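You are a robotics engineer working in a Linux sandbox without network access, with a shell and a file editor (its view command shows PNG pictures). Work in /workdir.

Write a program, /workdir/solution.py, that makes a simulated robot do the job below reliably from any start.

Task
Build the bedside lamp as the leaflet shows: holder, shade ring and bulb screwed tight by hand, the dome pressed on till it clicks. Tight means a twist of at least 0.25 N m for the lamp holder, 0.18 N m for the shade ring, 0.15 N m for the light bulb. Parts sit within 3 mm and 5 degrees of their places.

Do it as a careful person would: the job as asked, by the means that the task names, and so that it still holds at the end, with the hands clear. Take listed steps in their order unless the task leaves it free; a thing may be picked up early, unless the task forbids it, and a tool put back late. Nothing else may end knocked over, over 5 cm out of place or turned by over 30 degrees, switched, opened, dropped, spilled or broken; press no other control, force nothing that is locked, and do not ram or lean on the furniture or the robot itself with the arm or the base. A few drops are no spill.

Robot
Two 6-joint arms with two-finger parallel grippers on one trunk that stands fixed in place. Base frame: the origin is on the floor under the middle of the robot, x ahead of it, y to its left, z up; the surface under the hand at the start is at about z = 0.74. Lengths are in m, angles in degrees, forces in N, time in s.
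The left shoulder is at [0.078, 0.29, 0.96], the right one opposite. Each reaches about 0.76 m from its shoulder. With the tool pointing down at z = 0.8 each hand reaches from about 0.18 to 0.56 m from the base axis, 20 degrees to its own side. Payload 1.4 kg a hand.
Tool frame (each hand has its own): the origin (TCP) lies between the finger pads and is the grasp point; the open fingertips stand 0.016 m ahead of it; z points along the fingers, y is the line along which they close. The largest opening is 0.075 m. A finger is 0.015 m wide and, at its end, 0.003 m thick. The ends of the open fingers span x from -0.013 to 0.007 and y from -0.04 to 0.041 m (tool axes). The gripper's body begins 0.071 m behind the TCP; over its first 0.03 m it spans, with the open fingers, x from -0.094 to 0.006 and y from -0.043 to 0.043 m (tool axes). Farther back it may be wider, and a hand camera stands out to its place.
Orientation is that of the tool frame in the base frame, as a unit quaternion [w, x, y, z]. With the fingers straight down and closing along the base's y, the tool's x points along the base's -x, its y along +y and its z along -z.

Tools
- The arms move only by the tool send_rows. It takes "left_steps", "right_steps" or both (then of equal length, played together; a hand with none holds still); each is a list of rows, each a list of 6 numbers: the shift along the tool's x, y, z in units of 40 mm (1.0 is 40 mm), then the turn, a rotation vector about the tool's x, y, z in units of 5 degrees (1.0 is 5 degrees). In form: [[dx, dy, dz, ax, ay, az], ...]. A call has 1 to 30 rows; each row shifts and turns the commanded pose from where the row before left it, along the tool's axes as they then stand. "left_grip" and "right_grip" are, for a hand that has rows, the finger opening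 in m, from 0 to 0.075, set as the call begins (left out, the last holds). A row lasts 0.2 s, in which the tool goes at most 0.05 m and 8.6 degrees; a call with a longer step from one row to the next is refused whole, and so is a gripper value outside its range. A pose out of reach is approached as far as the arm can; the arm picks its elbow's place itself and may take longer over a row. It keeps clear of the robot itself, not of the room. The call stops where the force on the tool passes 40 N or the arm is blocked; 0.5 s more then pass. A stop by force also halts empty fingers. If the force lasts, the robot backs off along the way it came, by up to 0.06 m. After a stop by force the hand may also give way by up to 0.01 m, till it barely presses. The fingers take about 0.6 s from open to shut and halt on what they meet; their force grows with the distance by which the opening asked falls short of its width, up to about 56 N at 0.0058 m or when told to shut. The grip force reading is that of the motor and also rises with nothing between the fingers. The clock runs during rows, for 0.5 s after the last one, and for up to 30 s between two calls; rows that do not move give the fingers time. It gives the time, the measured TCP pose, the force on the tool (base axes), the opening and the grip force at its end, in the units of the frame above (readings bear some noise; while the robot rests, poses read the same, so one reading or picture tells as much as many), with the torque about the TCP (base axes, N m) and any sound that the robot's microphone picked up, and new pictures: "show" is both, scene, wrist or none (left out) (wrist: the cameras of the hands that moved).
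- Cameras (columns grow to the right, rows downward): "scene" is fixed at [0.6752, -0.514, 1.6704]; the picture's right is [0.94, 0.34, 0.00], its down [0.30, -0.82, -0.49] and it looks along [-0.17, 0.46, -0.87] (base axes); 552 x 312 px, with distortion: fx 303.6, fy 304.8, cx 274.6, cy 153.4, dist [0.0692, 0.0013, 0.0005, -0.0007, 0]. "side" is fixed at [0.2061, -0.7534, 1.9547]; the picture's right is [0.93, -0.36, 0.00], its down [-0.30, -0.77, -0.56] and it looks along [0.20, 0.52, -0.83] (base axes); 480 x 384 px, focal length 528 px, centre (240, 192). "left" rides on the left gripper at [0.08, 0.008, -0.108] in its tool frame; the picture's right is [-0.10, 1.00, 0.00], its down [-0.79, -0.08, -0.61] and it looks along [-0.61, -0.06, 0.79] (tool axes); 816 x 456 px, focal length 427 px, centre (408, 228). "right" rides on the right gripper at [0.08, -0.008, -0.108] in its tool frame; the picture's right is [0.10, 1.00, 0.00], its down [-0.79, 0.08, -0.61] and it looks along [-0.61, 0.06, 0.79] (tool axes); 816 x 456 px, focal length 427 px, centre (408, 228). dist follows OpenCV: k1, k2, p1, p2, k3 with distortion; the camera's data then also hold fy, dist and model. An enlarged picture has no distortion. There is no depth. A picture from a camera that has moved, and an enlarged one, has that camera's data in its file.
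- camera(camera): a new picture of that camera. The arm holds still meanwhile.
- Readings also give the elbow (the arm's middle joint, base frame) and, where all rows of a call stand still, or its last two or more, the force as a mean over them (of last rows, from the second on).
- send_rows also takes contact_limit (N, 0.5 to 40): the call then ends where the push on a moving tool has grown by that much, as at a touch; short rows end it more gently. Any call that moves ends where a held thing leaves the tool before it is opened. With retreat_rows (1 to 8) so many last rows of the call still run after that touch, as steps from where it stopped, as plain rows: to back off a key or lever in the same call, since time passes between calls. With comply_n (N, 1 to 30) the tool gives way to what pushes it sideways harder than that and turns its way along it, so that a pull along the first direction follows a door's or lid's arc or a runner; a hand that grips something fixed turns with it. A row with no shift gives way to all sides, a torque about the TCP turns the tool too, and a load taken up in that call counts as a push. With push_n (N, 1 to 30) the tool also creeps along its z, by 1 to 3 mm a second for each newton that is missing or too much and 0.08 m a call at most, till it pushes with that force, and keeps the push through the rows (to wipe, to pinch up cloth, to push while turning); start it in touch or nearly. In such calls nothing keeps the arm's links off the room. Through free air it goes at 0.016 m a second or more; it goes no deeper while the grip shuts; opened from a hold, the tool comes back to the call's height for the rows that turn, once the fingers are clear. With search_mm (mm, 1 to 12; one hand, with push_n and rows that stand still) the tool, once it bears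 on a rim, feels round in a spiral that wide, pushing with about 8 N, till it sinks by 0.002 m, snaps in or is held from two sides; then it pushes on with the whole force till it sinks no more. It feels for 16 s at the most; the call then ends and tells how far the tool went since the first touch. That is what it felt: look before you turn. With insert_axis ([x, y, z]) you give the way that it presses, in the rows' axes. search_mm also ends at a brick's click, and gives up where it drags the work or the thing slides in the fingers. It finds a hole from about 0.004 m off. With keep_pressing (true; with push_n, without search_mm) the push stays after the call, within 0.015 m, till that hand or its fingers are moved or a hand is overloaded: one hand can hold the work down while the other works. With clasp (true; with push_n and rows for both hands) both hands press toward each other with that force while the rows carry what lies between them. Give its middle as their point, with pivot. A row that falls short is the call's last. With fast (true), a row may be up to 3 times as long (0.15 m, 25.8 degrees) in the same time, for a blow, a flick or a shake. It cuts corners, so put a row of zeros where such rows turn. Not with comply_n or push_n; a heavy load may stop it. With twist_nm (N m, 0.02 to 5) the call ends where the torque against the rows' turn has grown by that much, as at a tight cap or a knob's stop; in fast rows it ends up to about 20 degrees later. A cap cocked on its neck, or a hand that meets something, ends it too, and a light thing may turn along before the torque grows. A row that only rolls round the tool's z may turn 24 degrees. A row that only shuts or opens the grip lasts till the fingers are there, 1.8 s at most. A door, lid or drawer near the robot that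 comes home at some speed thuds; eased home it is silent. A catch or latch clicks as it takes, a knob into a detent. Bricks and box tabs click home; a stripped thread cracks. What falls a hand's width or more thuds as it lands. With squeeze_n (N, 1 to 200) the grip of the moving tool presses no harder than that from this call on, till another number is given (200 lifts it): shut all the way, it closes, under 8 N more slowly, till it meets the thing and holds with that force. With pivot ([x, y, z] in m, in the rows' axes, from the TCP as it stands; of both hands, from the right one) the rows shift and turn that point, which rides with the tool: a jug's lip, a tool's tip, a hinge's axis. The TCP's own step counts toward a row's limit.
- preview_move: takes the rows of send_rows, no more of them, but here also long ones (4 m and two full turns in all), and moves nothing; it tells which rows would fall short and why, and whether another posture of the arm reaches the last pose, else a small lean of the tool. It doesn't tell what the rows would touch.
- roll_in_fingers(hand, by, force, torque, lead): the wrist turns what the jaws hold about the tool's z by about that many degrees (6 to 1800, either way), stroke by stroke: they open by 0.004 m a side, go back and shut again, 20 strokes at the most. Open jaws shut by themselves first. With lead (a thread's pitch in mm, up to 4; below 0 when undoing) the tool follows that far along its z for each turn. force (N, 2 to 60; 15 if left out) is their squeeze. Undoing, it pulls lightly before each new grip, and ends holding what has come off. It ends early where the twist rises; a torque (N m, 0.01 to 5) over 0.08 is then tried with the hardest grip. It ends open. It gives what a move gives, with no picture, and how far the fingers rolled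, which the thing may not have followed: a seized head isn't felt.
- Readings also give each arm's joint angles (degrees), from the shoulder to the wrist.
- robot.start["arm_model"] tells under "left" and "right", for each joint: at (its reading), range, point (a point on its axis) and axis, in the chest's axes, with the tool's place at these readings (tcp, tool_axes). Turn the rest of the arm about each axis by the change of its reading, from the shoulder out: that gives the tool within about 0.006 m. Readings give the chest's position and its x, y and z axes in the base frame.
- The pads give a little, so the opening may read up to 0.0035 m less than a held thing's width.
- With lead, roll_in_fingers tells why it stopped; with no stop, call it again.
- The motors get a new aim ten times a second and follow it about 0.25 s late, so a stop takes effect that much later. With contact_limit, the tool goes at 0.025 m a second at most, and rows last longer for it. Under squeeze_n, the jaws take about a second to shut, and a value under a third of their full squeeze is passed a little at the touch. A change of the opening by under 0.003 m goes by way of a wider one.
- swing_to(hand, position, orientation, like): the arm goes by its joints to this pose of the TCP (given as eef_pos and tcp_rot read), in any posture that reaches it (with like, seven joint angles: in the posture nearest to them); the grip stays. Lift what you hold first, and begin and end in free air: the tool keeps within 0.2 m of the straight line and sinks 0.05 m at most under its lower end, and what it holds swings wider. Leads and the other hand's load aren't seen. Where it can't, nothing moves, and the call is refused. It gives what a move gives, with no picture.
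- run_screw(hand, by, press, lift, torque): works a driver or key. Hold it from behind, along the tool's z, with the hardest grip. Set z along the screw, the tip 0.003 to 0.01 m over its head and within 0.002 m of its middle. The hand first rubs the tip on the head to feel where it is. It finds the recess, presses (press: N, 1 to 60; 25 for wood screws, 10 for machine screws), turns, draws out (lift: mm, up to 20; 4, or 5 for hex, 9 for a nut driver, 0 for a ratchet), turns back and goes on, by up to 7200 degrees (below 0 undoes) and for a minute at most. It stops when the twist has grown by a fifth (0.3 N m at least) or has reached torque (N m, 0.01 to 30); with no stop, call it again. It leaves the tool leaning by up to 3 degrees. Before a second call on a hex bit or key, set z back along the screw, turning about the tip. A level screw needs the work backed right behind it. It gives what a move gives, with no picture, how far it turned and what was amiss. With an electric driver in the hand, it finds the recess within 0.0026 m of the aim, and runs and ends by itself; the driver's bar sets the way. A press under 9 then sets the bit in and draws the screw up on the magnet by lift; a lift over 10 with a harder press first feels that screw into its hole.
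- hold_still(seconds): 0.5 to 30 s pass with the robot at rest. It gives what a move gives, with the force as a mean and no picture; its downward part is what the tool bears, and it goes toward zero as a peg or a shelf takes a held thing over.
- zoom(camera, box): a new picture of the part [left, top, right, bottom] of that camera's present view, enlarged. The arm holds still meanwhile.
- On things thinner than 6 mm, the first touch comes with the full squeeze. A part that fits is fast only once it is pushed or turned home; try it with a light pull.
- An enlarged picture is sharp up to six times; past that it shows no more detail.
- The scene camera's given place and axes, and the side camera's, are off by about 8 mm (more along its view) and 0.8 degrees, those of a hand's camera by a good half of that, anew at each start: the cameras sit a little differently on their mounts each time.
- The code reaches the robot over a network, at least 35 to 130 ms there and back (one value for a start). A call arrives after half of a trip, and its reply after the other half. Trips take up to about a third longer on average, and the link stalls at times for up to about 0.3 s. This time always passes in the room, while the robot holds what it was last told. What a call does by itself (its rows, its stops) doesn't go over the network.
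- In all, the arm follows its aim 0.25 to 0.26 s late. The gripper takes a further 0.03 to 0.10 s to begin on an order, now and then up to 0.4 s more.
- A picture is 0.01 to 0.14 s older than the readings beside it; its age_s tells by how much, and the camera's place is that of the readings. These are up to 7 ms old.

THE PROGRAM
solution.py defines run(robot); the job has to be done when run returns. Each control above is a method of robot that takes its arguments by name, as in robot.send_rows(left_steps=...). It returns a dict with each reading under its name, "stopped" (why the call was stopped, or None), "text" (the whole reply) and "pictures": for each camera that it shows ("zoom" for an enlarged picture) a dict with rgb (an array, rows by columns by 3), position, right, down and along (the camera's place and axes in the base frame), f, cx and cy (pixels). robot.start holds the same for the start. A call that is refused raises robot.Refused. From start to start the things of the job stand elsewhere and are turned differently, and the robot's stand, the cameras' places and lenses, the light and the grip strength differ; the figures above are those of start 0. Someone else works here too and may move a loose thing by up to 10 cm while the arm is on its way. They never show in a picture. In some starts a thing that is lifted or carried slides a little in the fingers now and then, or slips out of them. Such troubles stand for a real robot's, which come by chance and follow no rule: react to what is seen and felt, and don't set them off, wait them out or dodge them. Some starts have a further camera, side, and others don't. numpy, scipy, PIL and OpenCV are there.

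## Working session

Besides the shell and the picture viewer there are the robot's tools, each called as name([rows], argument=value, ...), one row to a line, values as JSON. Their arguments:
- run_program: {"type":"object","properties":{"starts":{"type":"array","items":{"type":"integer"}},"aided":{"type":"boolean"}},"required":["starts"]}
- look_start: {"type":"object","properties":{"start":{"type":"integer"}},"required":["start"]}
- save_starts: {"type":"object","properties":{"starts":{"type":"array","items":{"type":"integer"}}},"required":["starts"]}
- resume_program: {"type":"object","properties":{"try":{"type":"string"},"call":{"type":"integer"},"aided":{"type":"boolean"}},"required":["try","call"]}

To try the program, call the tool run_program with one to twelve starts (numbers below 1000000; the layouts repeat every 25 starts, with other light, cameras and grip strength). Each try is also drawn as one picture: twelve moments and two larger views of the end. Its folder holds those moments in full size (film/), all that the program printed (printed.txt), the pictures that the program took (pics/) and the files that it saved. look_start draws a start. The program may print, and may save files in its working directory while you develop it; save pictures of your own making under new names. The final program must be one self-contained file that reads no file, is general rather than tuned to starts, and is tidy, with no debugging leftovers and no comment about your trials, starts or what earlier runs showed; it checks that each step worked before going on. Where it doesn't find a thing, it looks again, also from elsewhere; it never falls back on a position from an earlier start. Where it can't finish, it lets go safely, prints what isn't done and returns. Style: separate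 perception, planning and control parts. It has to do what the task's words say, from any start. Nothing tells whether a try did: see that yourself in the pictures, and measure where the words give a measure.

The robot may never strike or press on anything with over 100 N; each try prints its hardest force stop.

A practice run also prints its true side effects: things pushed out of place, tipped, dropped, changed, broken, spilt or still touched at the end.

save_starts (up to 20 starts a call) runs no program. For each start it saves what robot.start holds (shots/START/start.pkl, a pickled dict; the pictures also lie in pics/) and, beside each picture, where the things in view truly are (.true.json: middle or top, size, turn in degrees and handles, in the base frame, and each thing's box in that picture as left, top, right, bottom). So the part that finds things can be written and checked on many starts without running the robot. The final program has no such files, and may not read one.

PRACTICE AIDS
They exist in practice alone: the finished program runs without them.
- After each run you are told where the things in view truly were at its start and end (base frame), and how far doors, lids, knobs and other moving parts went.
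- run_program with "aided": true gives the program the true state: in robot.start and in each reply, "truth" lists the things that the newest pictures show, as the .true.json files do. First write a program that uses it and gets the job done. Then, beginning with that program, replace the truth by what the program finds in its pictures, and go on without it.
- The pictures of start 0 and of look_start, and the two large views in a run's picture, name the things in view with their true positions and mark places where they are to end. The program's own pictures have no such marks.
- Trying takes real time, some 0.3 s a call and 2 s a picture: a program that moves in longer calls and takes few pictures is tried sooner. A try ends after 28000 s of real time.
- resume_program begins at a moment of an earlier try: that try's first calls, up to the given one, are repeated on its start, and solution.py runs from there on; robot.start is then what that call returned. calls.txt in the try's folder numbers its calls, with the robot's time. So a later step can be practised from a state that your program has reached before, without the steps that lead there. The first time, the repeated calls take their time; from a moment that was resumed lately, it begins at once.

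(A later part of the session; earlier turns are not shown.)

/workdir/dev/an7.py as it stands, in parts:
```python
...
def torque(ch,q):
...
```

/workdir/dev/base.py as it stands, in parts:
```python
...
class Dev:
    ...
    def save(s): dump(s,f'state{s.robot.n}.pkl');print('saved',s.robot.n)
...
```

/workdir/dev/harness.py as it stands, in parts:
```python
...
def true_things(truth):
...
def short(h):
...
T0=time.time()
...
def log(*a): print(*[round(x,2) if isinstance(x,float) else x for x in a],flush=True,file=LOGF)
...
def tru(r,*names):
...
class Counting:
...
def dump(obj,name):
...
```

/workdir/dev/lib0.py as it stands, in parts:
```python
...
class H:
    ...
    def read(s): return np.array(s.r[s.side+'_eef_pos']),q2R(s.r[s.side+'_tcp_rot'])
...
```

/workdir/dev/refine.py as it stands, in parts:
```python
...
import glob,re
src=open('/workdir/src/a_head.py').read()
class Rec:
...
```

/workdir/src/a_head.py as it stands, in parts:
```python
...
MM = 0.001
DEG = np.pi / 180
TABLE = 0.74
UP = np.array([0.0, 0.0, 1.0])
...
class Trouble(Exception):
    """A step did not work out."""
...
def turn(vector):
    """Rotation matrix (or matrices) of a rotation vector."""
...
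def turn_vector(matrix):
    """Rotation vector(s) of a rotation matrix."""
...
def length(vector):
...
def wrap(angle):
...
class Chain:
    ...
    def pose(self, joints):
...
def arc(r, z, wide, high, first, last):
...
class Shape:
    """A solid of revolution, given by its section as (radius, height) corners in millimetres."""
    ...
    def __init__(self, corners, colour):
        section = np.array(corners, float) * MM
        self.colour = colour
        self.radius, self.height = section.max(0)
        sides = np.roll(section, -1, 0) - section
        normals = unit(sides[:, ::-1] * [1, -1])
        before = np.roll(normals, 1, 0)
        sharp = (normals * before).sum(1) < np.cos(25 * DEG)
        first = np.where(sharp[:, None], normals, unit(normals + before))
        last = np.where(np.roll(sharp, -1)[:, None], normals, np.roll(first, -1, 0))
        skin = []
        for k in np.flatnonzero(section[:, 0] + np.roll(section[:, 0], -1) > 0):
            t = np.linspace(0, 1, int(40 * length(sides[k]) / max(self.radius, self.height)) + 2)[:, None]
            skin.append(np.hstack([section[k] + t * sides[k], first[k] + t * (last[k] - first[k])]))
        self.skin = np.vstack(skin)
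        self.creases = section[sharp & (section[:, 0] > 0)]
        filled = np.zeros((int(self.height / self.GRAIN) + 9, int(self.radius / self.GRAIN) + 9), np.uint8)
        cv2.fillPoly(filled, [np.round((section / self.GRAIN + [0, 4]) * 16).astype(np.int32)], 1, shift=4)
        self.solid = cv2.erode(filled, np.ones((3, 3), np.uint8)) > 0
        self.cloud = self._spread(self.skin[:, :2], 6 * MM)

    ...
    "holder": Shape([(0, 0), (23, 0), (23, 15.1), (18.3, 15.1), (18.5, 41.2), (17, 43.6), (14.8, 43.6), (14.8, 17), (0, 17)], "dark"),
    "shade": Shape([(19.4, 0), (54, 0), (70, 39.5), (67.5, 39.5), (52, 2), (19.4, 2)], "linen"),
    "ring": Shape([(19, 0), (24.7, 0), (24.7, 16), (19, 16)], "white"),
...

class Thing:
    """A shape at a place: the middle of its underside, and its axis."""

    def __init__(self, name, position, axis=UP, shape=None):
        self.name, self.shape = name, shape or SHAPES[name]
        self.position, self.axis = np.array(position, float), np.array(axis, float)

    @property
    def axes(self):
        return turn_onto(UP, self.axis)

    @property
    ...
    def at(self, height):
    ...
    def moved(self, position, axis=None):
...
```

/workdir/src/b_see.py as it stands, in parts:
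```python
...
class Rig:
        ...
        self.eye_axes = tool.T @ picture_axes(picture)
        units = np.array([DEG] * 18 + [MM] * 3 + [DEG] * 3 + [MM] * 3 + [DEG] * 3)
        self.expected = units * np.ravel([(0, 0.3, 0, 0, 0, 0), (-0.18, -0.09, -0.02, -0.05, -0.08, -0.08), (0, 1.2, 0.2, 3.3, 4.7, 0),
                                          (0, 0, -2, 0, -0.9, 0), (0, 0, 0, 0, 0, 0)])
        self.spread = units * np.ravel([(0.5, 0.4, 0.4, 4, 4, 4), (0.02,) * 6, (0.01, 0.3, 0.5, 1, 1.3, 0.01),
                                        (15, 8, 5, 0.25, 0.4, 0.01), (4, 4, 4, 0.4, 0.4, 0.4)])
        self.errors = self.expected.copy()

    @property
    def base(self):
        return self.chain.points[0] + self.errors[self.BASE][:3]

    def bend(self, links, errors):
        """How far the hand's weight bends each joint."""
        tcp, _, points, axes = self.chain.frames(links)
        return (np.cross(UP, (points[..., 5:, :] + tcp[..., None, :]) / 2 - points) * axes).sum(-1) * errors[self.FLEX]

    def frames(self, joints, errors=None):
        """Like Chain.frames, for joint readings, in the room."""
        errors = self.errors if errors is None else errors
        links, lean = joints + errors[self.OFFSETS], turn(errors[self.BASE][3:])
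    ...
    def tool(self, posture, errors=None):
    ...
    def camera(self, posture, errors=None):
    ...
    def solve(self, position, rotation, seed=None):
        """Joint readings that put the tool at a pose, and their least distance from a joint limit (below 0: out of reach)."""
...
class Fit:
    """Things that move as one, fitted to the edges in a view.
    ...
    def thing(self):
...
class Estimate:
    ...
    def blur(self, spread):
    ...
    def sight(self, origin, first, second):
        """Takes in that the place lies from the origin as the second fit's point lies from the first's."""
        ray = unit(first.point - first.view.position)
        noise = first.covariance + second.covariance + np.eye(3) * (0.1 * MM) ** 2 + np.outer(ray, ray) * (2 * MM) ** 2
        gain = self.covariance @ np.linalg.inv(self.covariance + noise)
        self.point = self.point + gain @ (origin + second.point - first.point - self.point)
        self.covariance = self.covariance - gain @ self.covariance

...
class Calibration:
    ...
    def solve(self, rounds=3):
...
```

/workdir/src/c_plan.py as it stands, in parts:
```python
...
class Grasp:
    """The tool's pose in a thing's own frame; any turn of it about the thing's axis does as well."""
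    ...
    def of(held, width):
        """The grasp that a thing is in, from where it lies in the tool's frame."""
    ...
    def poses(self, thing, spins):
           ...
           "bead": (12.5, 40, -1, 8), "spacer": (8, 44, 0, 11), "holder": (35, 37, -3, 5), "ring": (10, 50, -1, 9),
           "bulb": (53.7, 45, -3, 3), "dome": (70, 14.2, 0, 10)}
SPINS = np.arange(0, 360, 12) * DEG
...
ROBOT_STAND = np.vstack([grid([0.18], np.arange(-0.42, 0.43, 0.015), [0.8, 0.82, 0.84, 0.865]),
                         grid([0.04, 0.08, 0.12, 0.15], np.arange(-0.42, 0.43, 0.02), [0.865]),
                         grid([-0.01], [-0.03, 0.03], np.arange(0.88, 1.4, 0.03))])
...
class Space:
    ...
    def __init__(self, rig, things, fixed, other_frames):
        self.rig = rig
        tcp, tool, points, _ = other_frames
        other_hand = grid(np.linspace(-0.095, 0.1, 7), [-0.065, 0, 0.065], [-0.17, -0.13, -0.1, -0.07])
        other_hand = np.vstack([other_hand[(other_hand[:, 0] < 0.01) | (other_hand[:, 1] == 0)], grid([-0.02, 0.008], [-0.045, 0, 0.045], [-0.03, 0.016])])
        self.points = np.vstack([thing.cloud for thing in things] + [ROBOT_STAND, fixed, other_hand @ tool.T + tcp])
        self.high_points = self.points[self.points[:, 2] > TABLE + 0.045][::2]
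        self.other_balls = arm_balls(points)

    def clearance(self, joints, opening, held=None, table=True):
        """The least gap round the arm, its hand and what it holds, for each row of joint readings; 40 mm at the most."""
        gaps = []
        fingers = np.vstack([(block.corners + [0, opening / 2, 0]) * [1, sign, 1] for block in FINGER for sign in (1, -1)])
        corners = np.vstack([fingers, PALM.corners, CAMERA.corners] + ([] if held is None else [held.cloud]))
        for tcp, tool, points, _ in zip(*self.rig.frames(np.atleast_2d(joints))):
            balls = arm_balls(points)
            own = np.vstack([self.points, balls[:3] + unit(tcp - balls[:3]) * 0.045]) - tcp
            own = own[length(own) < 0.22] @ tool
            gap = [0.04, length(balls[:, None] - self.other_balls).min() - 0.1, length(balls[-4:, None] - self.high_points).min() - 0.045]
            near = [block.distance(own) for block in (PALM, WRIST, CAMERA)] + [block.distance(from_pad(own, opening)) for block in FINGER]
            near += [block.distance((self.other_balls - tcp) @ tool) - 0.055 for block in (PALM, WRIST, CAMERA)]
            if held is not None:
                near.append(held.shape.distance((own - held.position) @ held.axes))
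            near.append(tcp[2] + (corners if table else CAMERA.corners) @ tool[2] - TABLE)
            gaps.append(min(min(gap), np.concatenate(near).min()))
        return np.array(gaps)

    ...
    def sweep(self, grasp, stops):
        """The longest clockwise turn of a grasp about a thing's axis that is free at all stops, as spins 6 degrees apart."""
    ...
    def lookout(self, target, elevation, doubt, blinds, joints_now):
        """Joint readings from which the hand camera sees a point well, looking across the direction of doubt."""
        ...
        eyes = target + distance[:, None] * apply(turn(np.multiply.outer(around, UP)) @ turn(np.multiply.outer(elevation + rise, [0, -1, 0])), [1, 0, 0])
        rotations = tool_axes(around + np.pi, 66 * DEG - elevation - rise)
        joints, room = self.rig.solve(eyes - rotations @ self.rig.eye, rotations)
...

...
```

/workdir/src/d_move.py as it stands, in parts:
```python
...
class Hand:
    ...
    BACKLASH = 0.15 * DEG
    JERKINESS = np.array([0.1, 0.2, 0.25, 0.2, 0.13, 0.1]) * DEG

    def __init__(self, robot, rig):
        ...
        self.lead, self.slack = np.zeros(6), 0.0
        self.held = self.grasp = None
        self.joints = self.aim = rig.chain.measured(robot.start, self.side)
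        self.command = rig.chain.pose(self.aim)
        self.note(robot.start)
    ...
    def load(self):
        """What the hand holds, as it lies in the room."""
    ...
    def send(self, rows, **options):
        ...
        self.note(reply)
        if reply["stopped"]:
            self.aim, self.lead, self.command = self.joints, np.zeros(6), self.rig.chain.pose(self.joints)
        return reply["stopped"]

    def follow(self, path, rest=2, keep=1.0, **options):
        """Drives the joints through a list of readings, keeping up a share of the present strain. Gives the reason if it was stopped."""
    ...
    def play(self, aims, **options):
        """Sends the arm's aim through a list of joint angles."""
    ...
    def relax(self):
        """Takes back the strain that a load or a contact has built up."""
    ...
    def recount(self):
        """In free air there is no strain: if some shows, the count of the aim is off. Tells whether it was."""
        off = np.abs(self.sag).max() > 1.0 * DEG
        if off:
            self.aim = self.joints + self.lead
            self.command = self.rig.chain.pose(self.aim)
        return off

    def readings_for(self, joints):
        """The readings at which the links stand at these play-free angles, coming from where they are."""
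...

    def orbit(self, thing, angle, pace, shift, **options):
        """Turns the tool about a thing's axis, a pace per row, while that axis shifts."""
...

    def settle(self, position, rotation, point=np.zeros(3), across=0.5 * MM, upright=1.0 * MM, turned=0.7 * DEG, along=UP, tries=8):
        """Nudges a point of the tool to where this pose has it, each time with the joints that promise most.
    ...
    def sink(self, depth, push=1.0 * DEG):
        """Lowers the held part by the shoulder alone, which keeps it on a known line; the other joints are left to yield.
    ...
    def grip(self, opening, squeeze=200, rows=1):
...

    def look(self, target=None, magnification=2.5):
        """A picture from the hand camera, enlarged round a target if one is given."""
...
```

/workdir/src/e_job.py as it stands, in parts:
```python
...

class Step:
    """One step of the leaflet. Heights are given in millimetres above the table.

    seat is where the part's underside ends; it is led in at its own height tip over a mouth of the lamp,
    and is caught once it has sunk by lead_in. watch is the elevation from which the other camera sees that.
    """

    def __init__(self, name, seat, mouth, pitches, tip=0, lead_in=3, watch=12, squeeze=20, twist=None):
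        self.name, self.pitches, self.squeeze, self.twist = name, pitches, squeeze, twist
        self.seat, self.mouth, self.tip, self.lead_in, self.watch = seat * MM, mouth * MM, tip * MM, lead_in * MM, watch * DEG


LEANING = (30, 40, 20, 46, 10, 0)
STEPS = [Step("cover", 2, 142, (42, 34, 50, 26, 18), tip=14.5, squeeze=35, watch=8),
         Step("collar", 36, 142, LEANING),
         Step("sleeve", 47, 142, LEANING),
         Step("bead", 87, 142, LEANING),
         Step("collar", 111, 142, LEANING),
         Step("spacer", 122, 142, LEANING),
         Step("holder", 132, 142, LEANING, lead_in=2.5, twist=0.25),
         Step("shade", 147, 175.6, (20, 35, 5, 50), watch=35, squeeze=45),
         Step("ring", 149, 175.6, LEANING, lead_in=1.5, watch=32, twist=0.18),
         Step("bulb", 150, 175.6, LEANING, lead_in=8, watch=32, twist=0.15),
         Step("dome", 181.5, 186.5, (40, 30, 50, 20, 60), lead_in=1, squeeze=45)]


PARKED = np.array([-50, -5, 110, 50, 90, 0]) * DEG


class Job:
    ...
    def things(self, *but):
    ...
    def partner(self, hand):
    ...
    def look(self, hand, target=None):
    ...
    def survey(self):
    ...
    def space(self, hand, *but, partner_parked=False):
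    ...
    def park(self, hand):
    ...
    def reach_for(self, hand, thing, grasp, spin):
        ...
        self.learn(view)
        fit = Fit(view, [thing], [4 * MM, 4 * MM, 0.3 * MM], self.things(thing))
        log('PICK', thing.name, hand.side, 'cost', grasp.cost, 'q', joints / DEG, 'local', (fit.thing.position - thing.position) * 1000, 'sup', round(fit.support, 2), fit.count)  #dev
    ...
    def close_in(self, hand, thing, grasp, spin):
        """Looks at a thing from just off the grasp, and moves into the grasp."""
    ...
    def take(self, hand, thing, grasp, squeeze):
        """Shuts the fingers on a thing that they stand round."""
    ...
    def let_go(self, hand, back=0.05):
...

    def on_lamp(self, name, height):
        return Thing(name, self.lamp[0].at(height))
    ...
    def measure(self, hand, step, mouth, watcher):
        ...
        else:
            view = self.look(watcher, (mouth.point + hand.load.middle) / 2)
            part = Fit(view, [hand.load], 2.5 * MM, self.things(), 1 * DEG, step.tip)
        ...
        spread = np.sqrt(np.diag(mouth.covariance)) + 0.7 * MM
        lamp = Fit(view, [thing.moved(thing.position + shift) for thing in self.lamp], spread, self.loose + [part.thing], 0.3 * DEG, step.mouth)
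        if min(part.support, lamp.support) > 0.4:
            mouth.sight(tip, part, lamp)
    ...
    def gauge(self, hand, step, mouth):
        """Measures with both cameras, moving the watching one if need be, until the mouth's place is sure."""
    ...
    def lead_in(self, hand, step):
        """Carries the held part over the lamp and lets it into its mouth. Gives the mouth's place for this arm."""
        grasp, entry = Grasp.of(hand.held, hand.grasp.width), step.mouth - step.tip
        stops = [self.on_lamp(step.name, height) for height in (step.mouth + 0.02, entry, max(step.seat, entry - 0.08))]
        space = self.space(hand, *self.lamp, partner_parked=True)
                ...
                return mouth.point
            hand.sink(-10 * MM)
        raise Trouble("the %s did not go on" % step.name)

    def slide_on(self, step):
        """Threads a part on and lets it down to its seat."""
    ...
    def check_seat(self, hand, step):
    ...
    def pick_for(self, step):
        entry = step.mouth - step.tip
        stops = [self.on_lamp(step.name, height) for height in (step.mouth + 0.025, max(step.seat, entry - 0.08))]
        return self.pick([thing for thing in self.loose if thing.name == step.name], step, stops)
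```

```bash
cd /workdir && python - <<'E'
p='src/a_head.py';s=open(p).read()
a=s.index('    "shade": Shape(');b=s.index('}\n\n\nclass Thing')
s=s[:a]+'''    "shade": Shape([(19.5, 0), (54, 0), (70.1, 39.2), (67.1, 39.2), (52, 1.8), (19.5, 1.8)], "linen"),
    "ring": Shape([(19.1, 0), (24.6, 0), (24.6, 16), (19.1, 16)], "white"),
    "bulb": Shape([(0, 0), (6, 0), (12.8, 6.2), (12.9, 20.5), (13.5, 21.5), (14.2, 27), (15.5, 32.2), (17.8, 38)] + arc(0, 53.7, 22.5, 22.5, -27, 90), "white"),
    "dome": Shape([(0, 0), (65.7, 0), (65.7, 5)] + arc(0, 5, 70.2, 54.4, 0, 80.5) + [(11.5, 59.5), (7.5, 63), (7.3, 74.5), (6.2, 75.4), (0, 75.4)], "white"),
    "stand": Shape([(0, 0), (26.9, 0), (26.9, 23.2), (13.6, 23.2), (13.6, 5), (0, 5)], "beech"),
'''+s[b:]
s=s.replace("section[sharp & (section[:, 0] > 0)]","section[sharp & (section[:, 0] > MM)]")
open(p,'w').write(s)

p='src/c_plan.py';s=open(p).read()
s=s.replace('''        self.points = np.vstack([thing.cloud for thing in things] + [ROBOT_STAND, fixed, other_hand @ tool.T + tcp])
''','''        self.points = np.vstack([thing.cloud for thing in things] + [ROBOT_STAND, fixed, other_hand @ tool.T + tcp])
''')
s=s.replace("length(balls[:, None] - self.other_balls).min() - 0.1,","length(balls[:, None] - self.other_balls).min() - 0.125,").replace("@ tool) - 0.055 for block","@ tool) - 0.08 for block")
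s=s.replace("66 * DEG - elevation - rise","58 * DEG - elevation - rise")
s=s.replace('"dome": (70, 14.2, 0, 10)','"dome": (70, 14.7, 0, 10)')
open(p,'w').write(s)

p='src/d_move.py';s=open(p).read()
s=s.replace('''        self.held = self.grasp = None
''','''        self.held = self.grasp = None
        self.unsure = False
''')
s=s.replace('''        if reply["stopped"]:
            self.aim, self.lead, self.command = self.joints, np.zeros(6), self.rig.chain.pose(self.joints)
        return reply["stopped"]
''','''        stopped = reply["stopped"] or "out of reach" in reply["text"]
        if stopped:
            self.aim, self.lead, self.command = self.joints, np.zeros(6), self.rig.chain.pose(self.joints)
            self.unsure = True
        return stopped
''')
s=s.replace('''        """In free air there is no strain: if some shows, the count of the aim is off. Tells whether it was."""
        off = np.abs(self.sag).max() > 1.0 * DEG
        if off:
            self.aim = self.joints + self.lead
            self.command = self.rig.chain.pose(self.aim)
        return off
''','''        """In free air there is no strain: if some shows after a stop, the count of the aim is off. Tells whether it was."""
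        self.unsure = np.abs(self.sag).max() > (1.2 if self.unsure else 4) * DEG
        if self.unsure:
            self.aim = self.joints + self.lead
            self.command = self.rig.chain.pose(self.aim)
        return self.unsure
''')
a=s.index('    def orbit(');b=s.index('    def settle(')
s=s[:a]+'''    def wind(self, grasp, thing, first, last, lead=0.0, **options):
        """Turns a grasp about a thing's axis from one spin to another, following a thread of that lead per turn."""
        spins = np.linspace(first, last, int(abs(last - first) / (7.5 * DEG)) + 2)[1:]
        positions, rotations = grasp.poses(thing, spins)
        joints, room = self.rig.solve(positions + np.outer(spins - first, thing.axis) * lead / (2 * np.pi), rotations)
        if room.min() < 0 or self.follow(self.readings_for(joints), keep=0, **options):
            raise Trouble("the %s hand cannot turn the %s" % (self.side, thing.name))

    def bear_down(self, force):
        """Adds the strain at which the held part presses straight down with so much more force."""
        points, axes = self.rig.frames(self.joints)[2:]
        strain = np.cross(axes, self.load.middle - points) @ (-force * UP) / self.STIFFNESS
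        return self.play(np.linspace(self.aim, self.aim + strain, 4)[[1, 2, 3, 3]])

'''+s[b:]
s=s.replace('''    JERKINESS =''','''    STIFFNESS = np.array([80, 80, 80, 20, 10, 10])
    JERKINESS =''')
s=s.replace("def look(self, target=None, magnification=2.5):","def look(self, target=None, magnification=1.8):")
open(p,'w').write(s)

p='src/e_job.py';s=open(p).read()
a=s.index('class Step:');b=s.index('PARKED =')
s=s[:a]+'''class Step:
    """One step of the leaflet. Heights are given in millimetres above the table.

    seat is where the part's underside ends; it is led in at its own height tip over a mouth of the lamp,
    and is caught once it has sunk by lead_in. watch is the elevation from which the other camera sees that.
    A part that is screwed has a thread's lead per turn, and the twist at which it counts as tight.
    """

    def __init__(self, name, seat, mouth, pitches, tip=0, lead_in=3, watch=12, squeeze=20, lead=0, twist=None):
        self.name, self.pitches, self.squeeze, self.twist, self.lead = name, pitches, squeeze, twist, lead * MM
        self.seat, self.mouth, self.tip, self.lead_in, self.watch = seat * MM, mouth * MM, tip * MM, lead_in * MM, watch * DEG


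LEANING = (30, 40, 20, 46, 10, 0)
STEPS = [Step("cover", 2, 142, (42, 34, 50, 26, 18), tip=14.5, squeeze=35, watch=8),
         Step("collar", 36, 142, LEANING),
         Step("sleeve", 47, 142, LEANING),
         Step("bead", 87, 142, LEANING),
         Step("collar", 111, 142, LEANING),
         Step("spacer", 122, 142, LEANING),
         Step("holder", 132, 142, LEANING, lead_in=2.5, lead=1.5, twist=0.25),
         Step("shade", 147, 175.6, (20, 35, 5, 50), watch=10, squeeze=45),
         Step("ring", 149, 175.6, LEANING, lead_in=1.5, watch=24, lead=2, twist=0.18),
         Step("bulb", 150, 175.6, LEANING, lead_in=8, watch=24, lead=3.6, twist=0.15),
         Step("dome", 181.3, 186.3, (40, 30, 50, 20, 60), lead_in=1, watch=8, squeeze=45)]


'''+s[b:]
s=s.replace("fit = Fit(view, [thing], [4 * MM, 4 * MM, 0.3 * MM], self.things(thing))","fit = Fit(view, [thing], [4 * MM, 4 * MM, 2 * MM], self.things(thing))")
s=s.replace("view = self.look(watcher, (mouth.point + hand.load.middle) / 2)","view = self.look(watcher, (mouth.point - UP * 0.06 + hand.load.middle) / 2)")
s=s.replace("self.loose + [part.thing], 0.3 * DEG, step.mouth)","self.loose + [part.thing], 0.6 * DEG, step.mouth)")
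s=s.replace("if min(part.support, lamp.support) > 0.4:","if min(part.support, lamp.support) > 0.45 and lamp.count > 20:")
s=s.replace("for height in (step.mouth + 0.02, entry, max(step.seat, entry - 0.08))]","for height in (self.top + 0.015, entry, max(step.seat, entry - 0.08))]")
s=s.replace("for height in (step.mouth + 0.025, max(step.seat, entry - 0.08))]","for height in (self.top + 0.02, max(step.seat, entry - 0.08))]")
s=s.replace('''    def on_lamp(self, name, height):''','''    @property
    def top(self):
        return max(thing.at(thing.shape.height)[2] for thing in self.lamp) - TABLE

    def on_lamp(self, name, height):''')
s=s.replace('''            hand.sink(-10 * MM)
''','''            hand.sink(-12 * MM)
            mouth.blur(1.5 * MM)
            self.gauge(hand, step, mouth)
''')
open(p,'w').write(s)
p='src/b_see.py';s=open(p).read()
s=s.replace("np.eye(3) * (0.1 * MM) ** 2 + np.outer(ray, ray)","np.eye(3) * (0.2 * MM) ** 2 + np.outer(ray, ray)")
open(p,'w').write(s)
E
cat >> dev/harness.py <<'E'
def T(job,*names):
    job.robot.camera(camera='scene');return tru(job.robot.last,*names)
def first_look_dev(job):
    tiles=[job.robot.zoom(camera='scene',box=[x,y,x+212,y+120])['pictures']['zoom'] for y in (0,96,192) for x in (0,170,340)]
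    pickle.dump((tiles,job.robot.start.get('truth')),open('tiles.pkl','wb'))
    return true_things(job.robot.start['truth'])
KD=[]
def kd(hand):
    KD.append(np.concatenate([hand.joints,hand.aim,hand.force,hand.torque,[hand.side=='left']]));np.save('kd.npy',KD)
E
cat > dev/exp.py <<'E'
Job.first_look=first_look_dev
def screw(job,step,over,turns=16):
    hand=job.pick_for(step)
    mouth=job.lead_in(hand,step)
    job.park(job.partner(hand))
    log('IN',T(job,'foot',step.name))
    total=0
    part=hand.load.moved(mouth*[1,1,0]+hand.load.position*UP,UP)
    spins=job.space(hand,*job.lamp).sweep(hand.grasp,[part,part.moved(job.lamp[0].at(step.seat))])
    log('strokes of',len(spins)*6,hand.side)
    base=.08;loaded=0
    while total<turns*2*np.pi:
        grasp=Grasp.of(hand.held,hand.grasp.width)
        spin=spins[0]+wrap(turn_vector(hand.pose[1]@grasp.rotation.T)[2]-spins[0]);rec=[];z0=part.position[2];tight=False;twist=0.3*step.twist*(loaded>0)
        while spin>spins[-1]+1*DEG and not tight:
            angle=min(spin-spins[-1],np.clip((over-twist)/0.015,4,20)*DEG if not loaded else 4*DEG)
            hand.wind(grasp,part.moved(part.position-UP*1.5*MM),spin,spin-angle,step.lead,rest=0)
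            spin-=angle;total+=angle;part=part.moved(part.position-UP*step.lead*angle/2/np.pi)
            twist=hand.torque[2]-base;kd(hand)
            rec.append('%.0f'%(twist*100))
            if twist>.09:
                loaded+=angle;log('   tight %.0f %.2f'%(total/DEG,twist),(hand.load.position-part.position)*1000,short(hand),T(job,'foot',step.name))
            tight=twist>over or loaded>70*DEG
        log(' str %.0f'%(total/DEG),'z %.1f'%(z0*1000),*rec,(hand.load.position-part.position)*1000,hand.sag/DEG,'t',hand.reply['clock'])
        if tight: break
        hand.relax()
        hand.grip(hand.grasp.opening,rows=1)
        hand.wind(hand.grasp,part,spin,spins[0],rest=3)
        part=job.close_in(hand,part,hand.grasp,spins[0])
        log('  regrip',T(job,'foot',step.name))
        job.take(hand,part,hand.grasp,step.squeeze)
    hand.relax();job.let_go(hand);job.lamp.append(job.on_lamp(step.name,step.seat))
    log('DONE',T(job,'foot',step.name));job.check_seat(hand,step)
def dome(job,step):
    hand=job.pick_for(step)
    try: mouth=job.lead_in(hand,step)
    except Trouble as e: log('TROUBLE',e);hand.sink(14*MM)
    log('IN',T(job,'foot','shade',step.name))
    p0=hand.load.position
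    for k in range(9):
        st=hand.bear_down(4);kd(hand)
        log('  press',4*k+4,(hand.load.position-p0)*1000,hand.load.axis[:2]/DEG,hand.sag/DEG,short(hand),T(job,'foot','shade',step.name))
        if st or 'click' in hand.reply['text']: break
    hand.relax();hand.relax();log('rel',short(hand))
    job.let_go(hand);job.lamp.append(job.on_lamp(step.name,step.seat));job.check_seat(hand,step)
def run(robot):
    start=int(os.getcwd().split('start')[-1])
    robot=Counting(robot);job=Job(robot)
    try:
        job.survey()
        if start in(14,5):
            for step in STEPS[:6]: job.slide_on(step)
        screw(job,STEPS[6],.36)
        job.slide_on(STEPS[7])
        screw(job,STEPS[8],{12:.6,20:.45}.get(start,.27))
        screw(job,STEPS[9],{12:.3,20:.6}.get(start,.23))
        dome(job,STEPS[10])
    except Trouble as e: print('Trouble',e)
    finally: log('real',time.time()-T0,'cpu',time.process_time(),robot.spent)
E
./build.sh
```

```text
(no output)
```

run_program(starts=[14,5,12,20,22,10], aided=true)

```text
start 14: the program ran to its end; ended at 952 s after 571 calls; force stops 0; side effects: none; picture: runs/037_start14/film.png
truly, at the start (base frame, m): lamp foot middle [0.457, -0.085, 0.811], turned -91.0 degrees; foot cover middle [0.304, -0.103, 0.757], turned 96.0 degrees; brass collar middle [0.29, 0.302, 0.745], turned 76.0 degrees; wooden sleeve middle [0.462, 0.179, 0.76], turned -82.0 degrees; green bead middle [0.583, -0.153, 0.752], turned 111.0 degrees; brass collar middle [0.511, 0.118, 0.745], turned 139.0 degrees; dark spacer middle [0.568, 0.221, 0.745], turned -59.0 degrees; lamp shade middle [0.565, -0.341, 0.76], turned -139.0 degrees; lamp holder middle [0.318, -0.218, 0.762], turned -82.0 degrees;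 shade ring middle [0.399, -0.233, 0.748], turned 180.0 degrees; light bulb middle [0.287, -0.3, 0.783], turned -115.0 degrees; opal dome middle [0.37, -0.527, 0.778], turned -6.0 degrees; bulb stand middle [0.287, -0.3, 0.751], turned -115.0 degrees
truly, at the end (base frame, m): lamp foot middle [0.457, -0.085, 0.811], turned -91.0 degrees; foot cover middle [0.457, -0.086, 0.759], turned 108.0 degrees; brass collar middle [0.457, -0.086, 0.856], turned 28.0 degrees; wooden sleeve middle [0.457, -0.086, 0.807], turned -119.0 degrees; green bead middle [0.456, -0.086, 0.839], turned 121.0 degrees; brass collar middle [0.457, -0.086, 0.781], turned 116.0 degrees; dark spacer middle [0.457, -0.086, 0.867], turned -95.0 degrees; lamp shade middle [0.456, -0.085, 0.908], turned -101.0 degrees; lamp holder middle [0.457, -0.085, 0.894], turned -35.0 degrees; shade ring middle [0.457, -0.085, 0.906], turned 125.0 degrees; light bulb middle [0.287, -0.3, 0.783], turned -115.0 degrees; opal dome middle [0.37, -0.527, 0.778], turned -6.0 degrees; bulb stand middle [0.287, -0.3, 0.751], turned -115.0 degrees; leaflet middle [0.812, -0.148, 0.873], turned -88.0 degrees
Trouble the ring is not between the fingers

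start 5: the program ran to its end; ended at 317 s after 155 calls; force stops 0; side effects: none; picture: runs/037_start5/film.png
truly, at the start (base frame, m): lamp foot middle [0.459, -0.064, 0.811], turned -32.0 degrees; foot cover middle [0.46, 0.13, 0.757], turned 94.0 degrees; brass collar middle [0.724, 0.156, 0.745], turned -14.0 degrees; wooden sleeve middle [0.641, 0.241, 0.76], turned 117.0 degrees; green bead middle [0.658, -0.093, 0.752], turned 37.0 degrees; brass collar middle [0.596, 0.03, 0.745], turned 162.0 degrees; dark spacer middle [0.469, 0.261, 0.745], turned -170.0 degrees; lamp shade middle [0.649, -0.265, 0.76], turned 83.0 degrees; lamp holder middle [0.377, -0.224, 0.762], turned -83.0 degrees; shade ring middle [0.452, -0.328, 0.748], turned 16.0 degrees; light bulb middle [0.484, -0.204, 0.783], turned -99.0 degrees; opal dome middle [0.466, -0.506, 0.778], turned 38.0 degrees; bulb stand middle [0.484, -0.204, 0.751], turned -99.0 degrees
truly, at the end (base frame, m): lamp foot middle [0.459, -0.064, 0.811], turned -32.0 degrees; foot cover middle [0.459, -0.065, 0.759], turned 82.0 degrees; brass collar middle [0.724, 0.156, 0.745], turned -14.0 degrees; wooden sleeve middle [0.459, -0.064, 0.807], turned 80.0 degrees; green bead middle [0.658, -0.093, 0.752], turned 37.0 degrees; brass collar middle [0.459, -0.064, 0.781], turned 149.0 degrees; dark spacer middle [0.469, 0.261, 0.745], turned -170.0 degrees; lamp shade middle [0.649, -0.265, 0.76], turned 83.0 degrees; lamp holder middle [0.377, -0.224, 0.762], turned -83.0 degrees; shade ring middle [0.452, -0.328, 0.748], turned 16.0 degrees; light bulb middle [0.484, -0.204, 0.783], turned -99.0 degrees; opal dome middle [0.466, -0.506, 0.778], turned 38.0 degrees;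 bulb stand middle [0.484, -0.204, 0.751], turned -99.0 degrees
Trouble the left arm has no free way

start 12: the program ran to its end; ended at 393 s after 257 calls; force stops 0; side effects: none; picture: runs/037_start12/film.png
truly, at the start (base frame, m): lamp foot middle [0.501, -0.183, 0.811], turned 108.0 degrees; foot cover middle [0.367, 0.0, 0.757], turned -109.0 degrees; brass collar middle [0.313, 0.173, 0.745], turned -75.0 degrees; wooden sleeve middle [0.524, -0.002, 0.76], turned 44.0 degrees; green bead middle [0.622, -0.1, 0.752], turned 52.0 degrees; brass collar middle [0.451, 0.158, 0.745], turned 85.0 degrees; dark spacer middle [0.602, 0.13, 0.745], turned -96.0 degrees; lamp shade middle [0.655, -0.389, 0.76], turned 4.0 degrees; lamp holder middle [0.337, -0.131, 0.762], turned -85.0 degrees; shade ring middle [0.479, -0.374, 0.748], turned 3.0 degrees; light bulb middle [0.365, -0.366, 0.778], turned 30.0 degrees; opal dome middle [0.424, -0.54, 0.778], turned -75.0 degrees; bulb stand middle [0.394, -0.332, 0.751], turned -99.0 degrees
truly, at the end (base frame, m): lamp foot middle [0.496, -0.176, 0.811], turned 93.0 degrees; foot cover middle [0.367, 0.0, 0.757], turned -109.0 degrees; brass collar middle [0.313, 0.173, 0.745], turned -75.0 degrees; wooden sleeve middle [0.524, -0.002, 0.76], turned 44.0 degrees; green bead middle [0.622, -0.1, 0.752], turned 52.0 degrees; brass collar middle [0.451, 0.158, 0.745], turned 85.0 degrees; dark spacer middle [0.602, 0.13, 0.745], turned -96.0 degrees; lamp shade middle [0.655, -0.389, 0.76], turned 4.0 degrees; lamp holder middle [0.496, -0.176, 0.894], turned -53.0 degrees; shade ring middle [0.479, -0.374, 0.748], turned 3.0 degrees; light bulb middle [0.365, -0.366, 0.778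], turned 30.0 degrees; opal dome middle [0.424, -0.54, 0.778], turned -75.0 degrees; bulb stand middle [0.394, -0.332, 0.751], turned -99.0 degrees; leaflet middle [0.787, -0.058, 0.873], turned -84.0 degrees
Trouble a pose is out of the right arm's reach

start 20: the program ran to its end; ended at 462 s after 307 calls; force stops 0; side effects: lamp shade is still touched; picture: runs/037_start20/film.png
truly, at the start (base frame, m): lamp foot middle [0.321, -0.145, 0.811], turned 150.0 degrees; foot cover middle [0.317, 0.029, 0.757], turned 16.0 degrees; brass collar middle [0.53, 0.187, 0.745], turned -168.0 degrees; wooden sleeve middle [0.494, 0.109, 0.76], turned 138.0 degrees; green bead middle [0.541, -0.026, 0.752], turned 152.0 degrees; brass collar middle [0.521, 0.045, 0.745], turned 52.0 degrees; dark spacer middle [0.348, 0.186, 0.745], turned -177.0 degrees; lamp shade middle [0.588, -0.427, 0.76], turned -72.0 degrees; lamp holder middle [0.306, -0.273, 0.762], turned -77.0 degrees; shade ring middle [0.42, -0.397, 0.748], turned -96.0 degrees; light bulb middle [0.291, -0.355, 0.778], turned 6.0 degrees; opal dome middle [0.361, -0.597, 0.778], turned 130.0 degrees; bulb stand middle [0.31, -0.392, 0.751], turned -107.0 degrees
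truly, at the end (base frame, m): lamp foot middle [0.313, -0.153, 0.811], turned 134.0 degrees; foot cover middle [0.317, 0.029, 0.757], turned 16.0 degrees; brass collar middle [0.53, 0.187, 0.745], turned -168.0 degrees; wooden sleeve middle [0.494, 0.109, 0.76], turned 138.0 degrees; green bead middle [0.541, -0.026, 0.752], turned 152.0 degrees; brass collar middle [0.521, 0.045, 0.745], turned 52.0 degrees; dark spacer middle [0.348, 0.186, 0.745], turned -177.0 degrees; lamp shade middle [0.316, -0.146, 0.954], turned -35.0 degrees; lamp holder middle [0.313, -0.153, 0.894], turned -27.0 degrees; shade ring middle [0.42, -0.397, 0.748], turned -96.0 degrees; light bulb middle [0.291, -0.355, 0.778], turned 6.0 degrees; opal dome middle [0.361, -0.597, 0.778], turned 130.0 degrees; bulb stand middle [0.31, -0.392, 0.751], turned -107.0 degrees
Trouble the lamp is not seen under the shade

start 22: the program ran to its end; ended at 445 s after 283 calls; force stops 0; side effects: lamp shade is still touched; picture: runs/037_start22/film.png
truly, at the start (base frame, m): lamp foot middle [0.5, -0.08, 0.811], turned -104.0 degrees; foot cover middle [0.406, 0.123, 0.757], turned -67.0 degrees; brass collar middle [0.304, -0.08, 0.745], turned -144.0 degrees; wooden sleeve middle [0.579, 0.141, 0.76], turned 155.0 degrees; green bead middle [0.347, 0.276, 0.752], turned -95.0 degrees; brass collar middle [0.647, 0.003, 0.745], turned -132.0 degrees; dark spacer middle [0.645, -0.153, 0.745], turned 180.0 degrees; lamp shade middle [0.631, -0.294, 0.76], turned -34.0 degrees; lamp holder middle [0.42, -0.198, 0.762], turned 149.0 degrees; shade ring middle [0.325, -0.202, 0.748], turned -87.0 degrees; light bulb middle [0.413, -0.382, 0.778], turned -94.0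 degrees; opal dome middle [0.462, -0.531, 0.778], turned -68.0 degrees; bulb stand middle [0.345, -0.32, 0.751], turned -90.0 degrees
truly, at the end (base frame, m): lamp foot middle [0.499, -0.08, 0.811], turned -106.0 degrees; foot cover middle [0.406, 0.123, 0.757], turned -67.0 degrees; brass collar middle [0.304, -0.08, 0.745], turned -144.0 degrees; wooden sleeve middle [0.579, 0.141, 0.76], turned 155.0 degrees; green bead middle [0.347, 0.276, 0.752], turned -95.0 degrees; brass collar middle [0.647, 0.003, 0.745], turned -132.0 degrees; dark spacer middle [0.645, -0.153, 0.745], turned 180.0 degrees; lamp shade middle [0.626, -0.296, 0.761], turned -30.0 degrees; lamp holder middle [0.499, -0.08, 0.894], turned -141.0 degrees; shade ring middle [0.325, -0.202, 0.748], turned -87.0 degrees; light bulb middle [0.413, -0.382, 0.778], turned -94.0 degrees; opal dome middle [0.462, -0.531, 0.778], turned -68.0 degrees; bulb stand middle [0.345, -0.32, 0.751], turned -90.0 degrees; leaflet middle [0.859, -0.093, 0.873], turned -89.0 degrees
Trouble a pose is out of the right arm's reach

start 10: the program ran to its end; ended at 446 s after 278 calls; force stops 0; side effects: lamp shade is still touched; picture: runs/037_start10/film.png
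truly, at the start (base frame, m): lamp foot middle [0.516, -0.117, 0.811], turned 1.0 degrees; foot cover middle [0.396, 0.144, 0.757], turned -40.0 degrees; brass collar middle [0.583, 0.259, 0.745], turned 142.0 degrees; wooden sleeve middle [0.522, 0.216, 0.76], turned -122.0 degrees; green bead middle [0.709, 0.12, 0.752], turned 93.0 degrees; brass collar middle [0.56, 0.084, 0.745], turned 64.0 degrees; dark spacer middle [0.662, 0.016, 0.745], turned 152.0 degrees; lamp shade middle [0.643, -0.288, 0.76], turned -78.0 degrees; lamp holder middle [0.384, -0.21, 0.762], turned -88.0 degrees; shade ring middle [0.474, -0.259, 0.748], turned -167.0 degrees; light bulb middle [0.373, -0.456, 0.778], turned 76.0 degrees; opal dome middle [0.525, -0.533, 0.778], turned -161.0 degrees; bulb stand middle [0.395, -0.32, 0.751], turned -90.0 degrees
truly, at the end (base frame, m): lamp foot middle [0.515, -0.117, 0.811], turned 0.0 degrees; foot cover middle [0.396, 0.144, 0.757], turned -40.0 degrees; brass collar middle [0.583, 0.259, 0.745], turned 142.0 degrees; wooden sleeve middle [0.522, 0.216, 0.76], turned -122.0 degrees; green bead middle [0.709, 0.12, 0.752], turned 93.0 degrees; brass collar middle [0.56, 0.084, 0.745], turned 64.0 degrees; dark spacer middle [0.662, 0.016, 0.745], turned 152.0 degrees; lamp shade middle [0.518, -0.113, 0.954], turned -64.0 degrees; lamp holder middle [0.515, -0.117, 0.894], turned -17.0 degrees; shade ring middle [0.474, -0.259, 0.748], turned -167.0 degrees; light bulb middle [0.373, -0.456, 0.778], turned 76.0 degrees; opal dome middle [0.525, -0.533, 0.778], turned -161.0 degrees; bulb stand middle [0.395, -0.32, 0.751], turned -90.0 degrees; leaflet middle [0.877, -0.154, 0.873], turned -100.0 degrees
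Trouble the left camera has no place to watch from
```

```bash
cd /workdir; ls; wc -l src/*.py dev/*.py; cat build.sh; ls runs | tail -20
```

```text
build.sh
dev
pics
runs
shots
solution.py
src
start0
view
   344 src/a_head.py
   389 src/b_see.py
   228 src/c_plan.py
   230 src/d_move.py
   317 src/e_job.py
    16 dev/an1.py
    17 dev/an2.py
    29 dev/an3.py
    20 dev/an4.py
    21 dev/an5.py
    36 dev/an6.py
    38 dev/an7.py
    12 dev/an8.py
     5 dev/an9.py
   108 dev/base.py
    29 dev/cal1.py
    38 dev/cal2.py
    29 dev/cal3.py
    59 dev/exp.py
    61 dev/exp_screw.py
     7 dev/exp_stack.py
    10 dev/f2.py
    76 dev/f3.py
    64 dev/fing.py
    69 dev/fitprof.py
    65 dev/harness.py
    42 dev/kin.py
    23 dev/lay.py
    18 dev/lay2.py
    36 dev/lib0.py
     5 dev/load.py
    15 dev/mont.py
    17 dev/plot.py
    51 dev/refine.py
    18 dev/sh1.py
     6 dev/sh2.py
     5 dev/t1.py
    16 dev/t2.py
     6 dev/t3.py
     8 dev/t4.py
     7 dev/truth.py
   147 dev/vis.py
  2737 total
#!/bin/bash
cd /workdir
if [ "$1" = final ]; then cat src/*.py | grep -v "#dev$" > solution.py; else cat src/*.py dev/harness.py ${@:-dev/exp.py} > solution.py; fi
python -c "exec(open('/workdir/solution.py').read())"
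034_start24
034_start5
035_start12
035_start14
035_start18
035_start20
035_start24
035_start5
036_start12
036_start18
036_start24
036_start3
036_start5
036_start7
037_start10
037_start12
037_start14
037_start20
037_start22
037_start5
```

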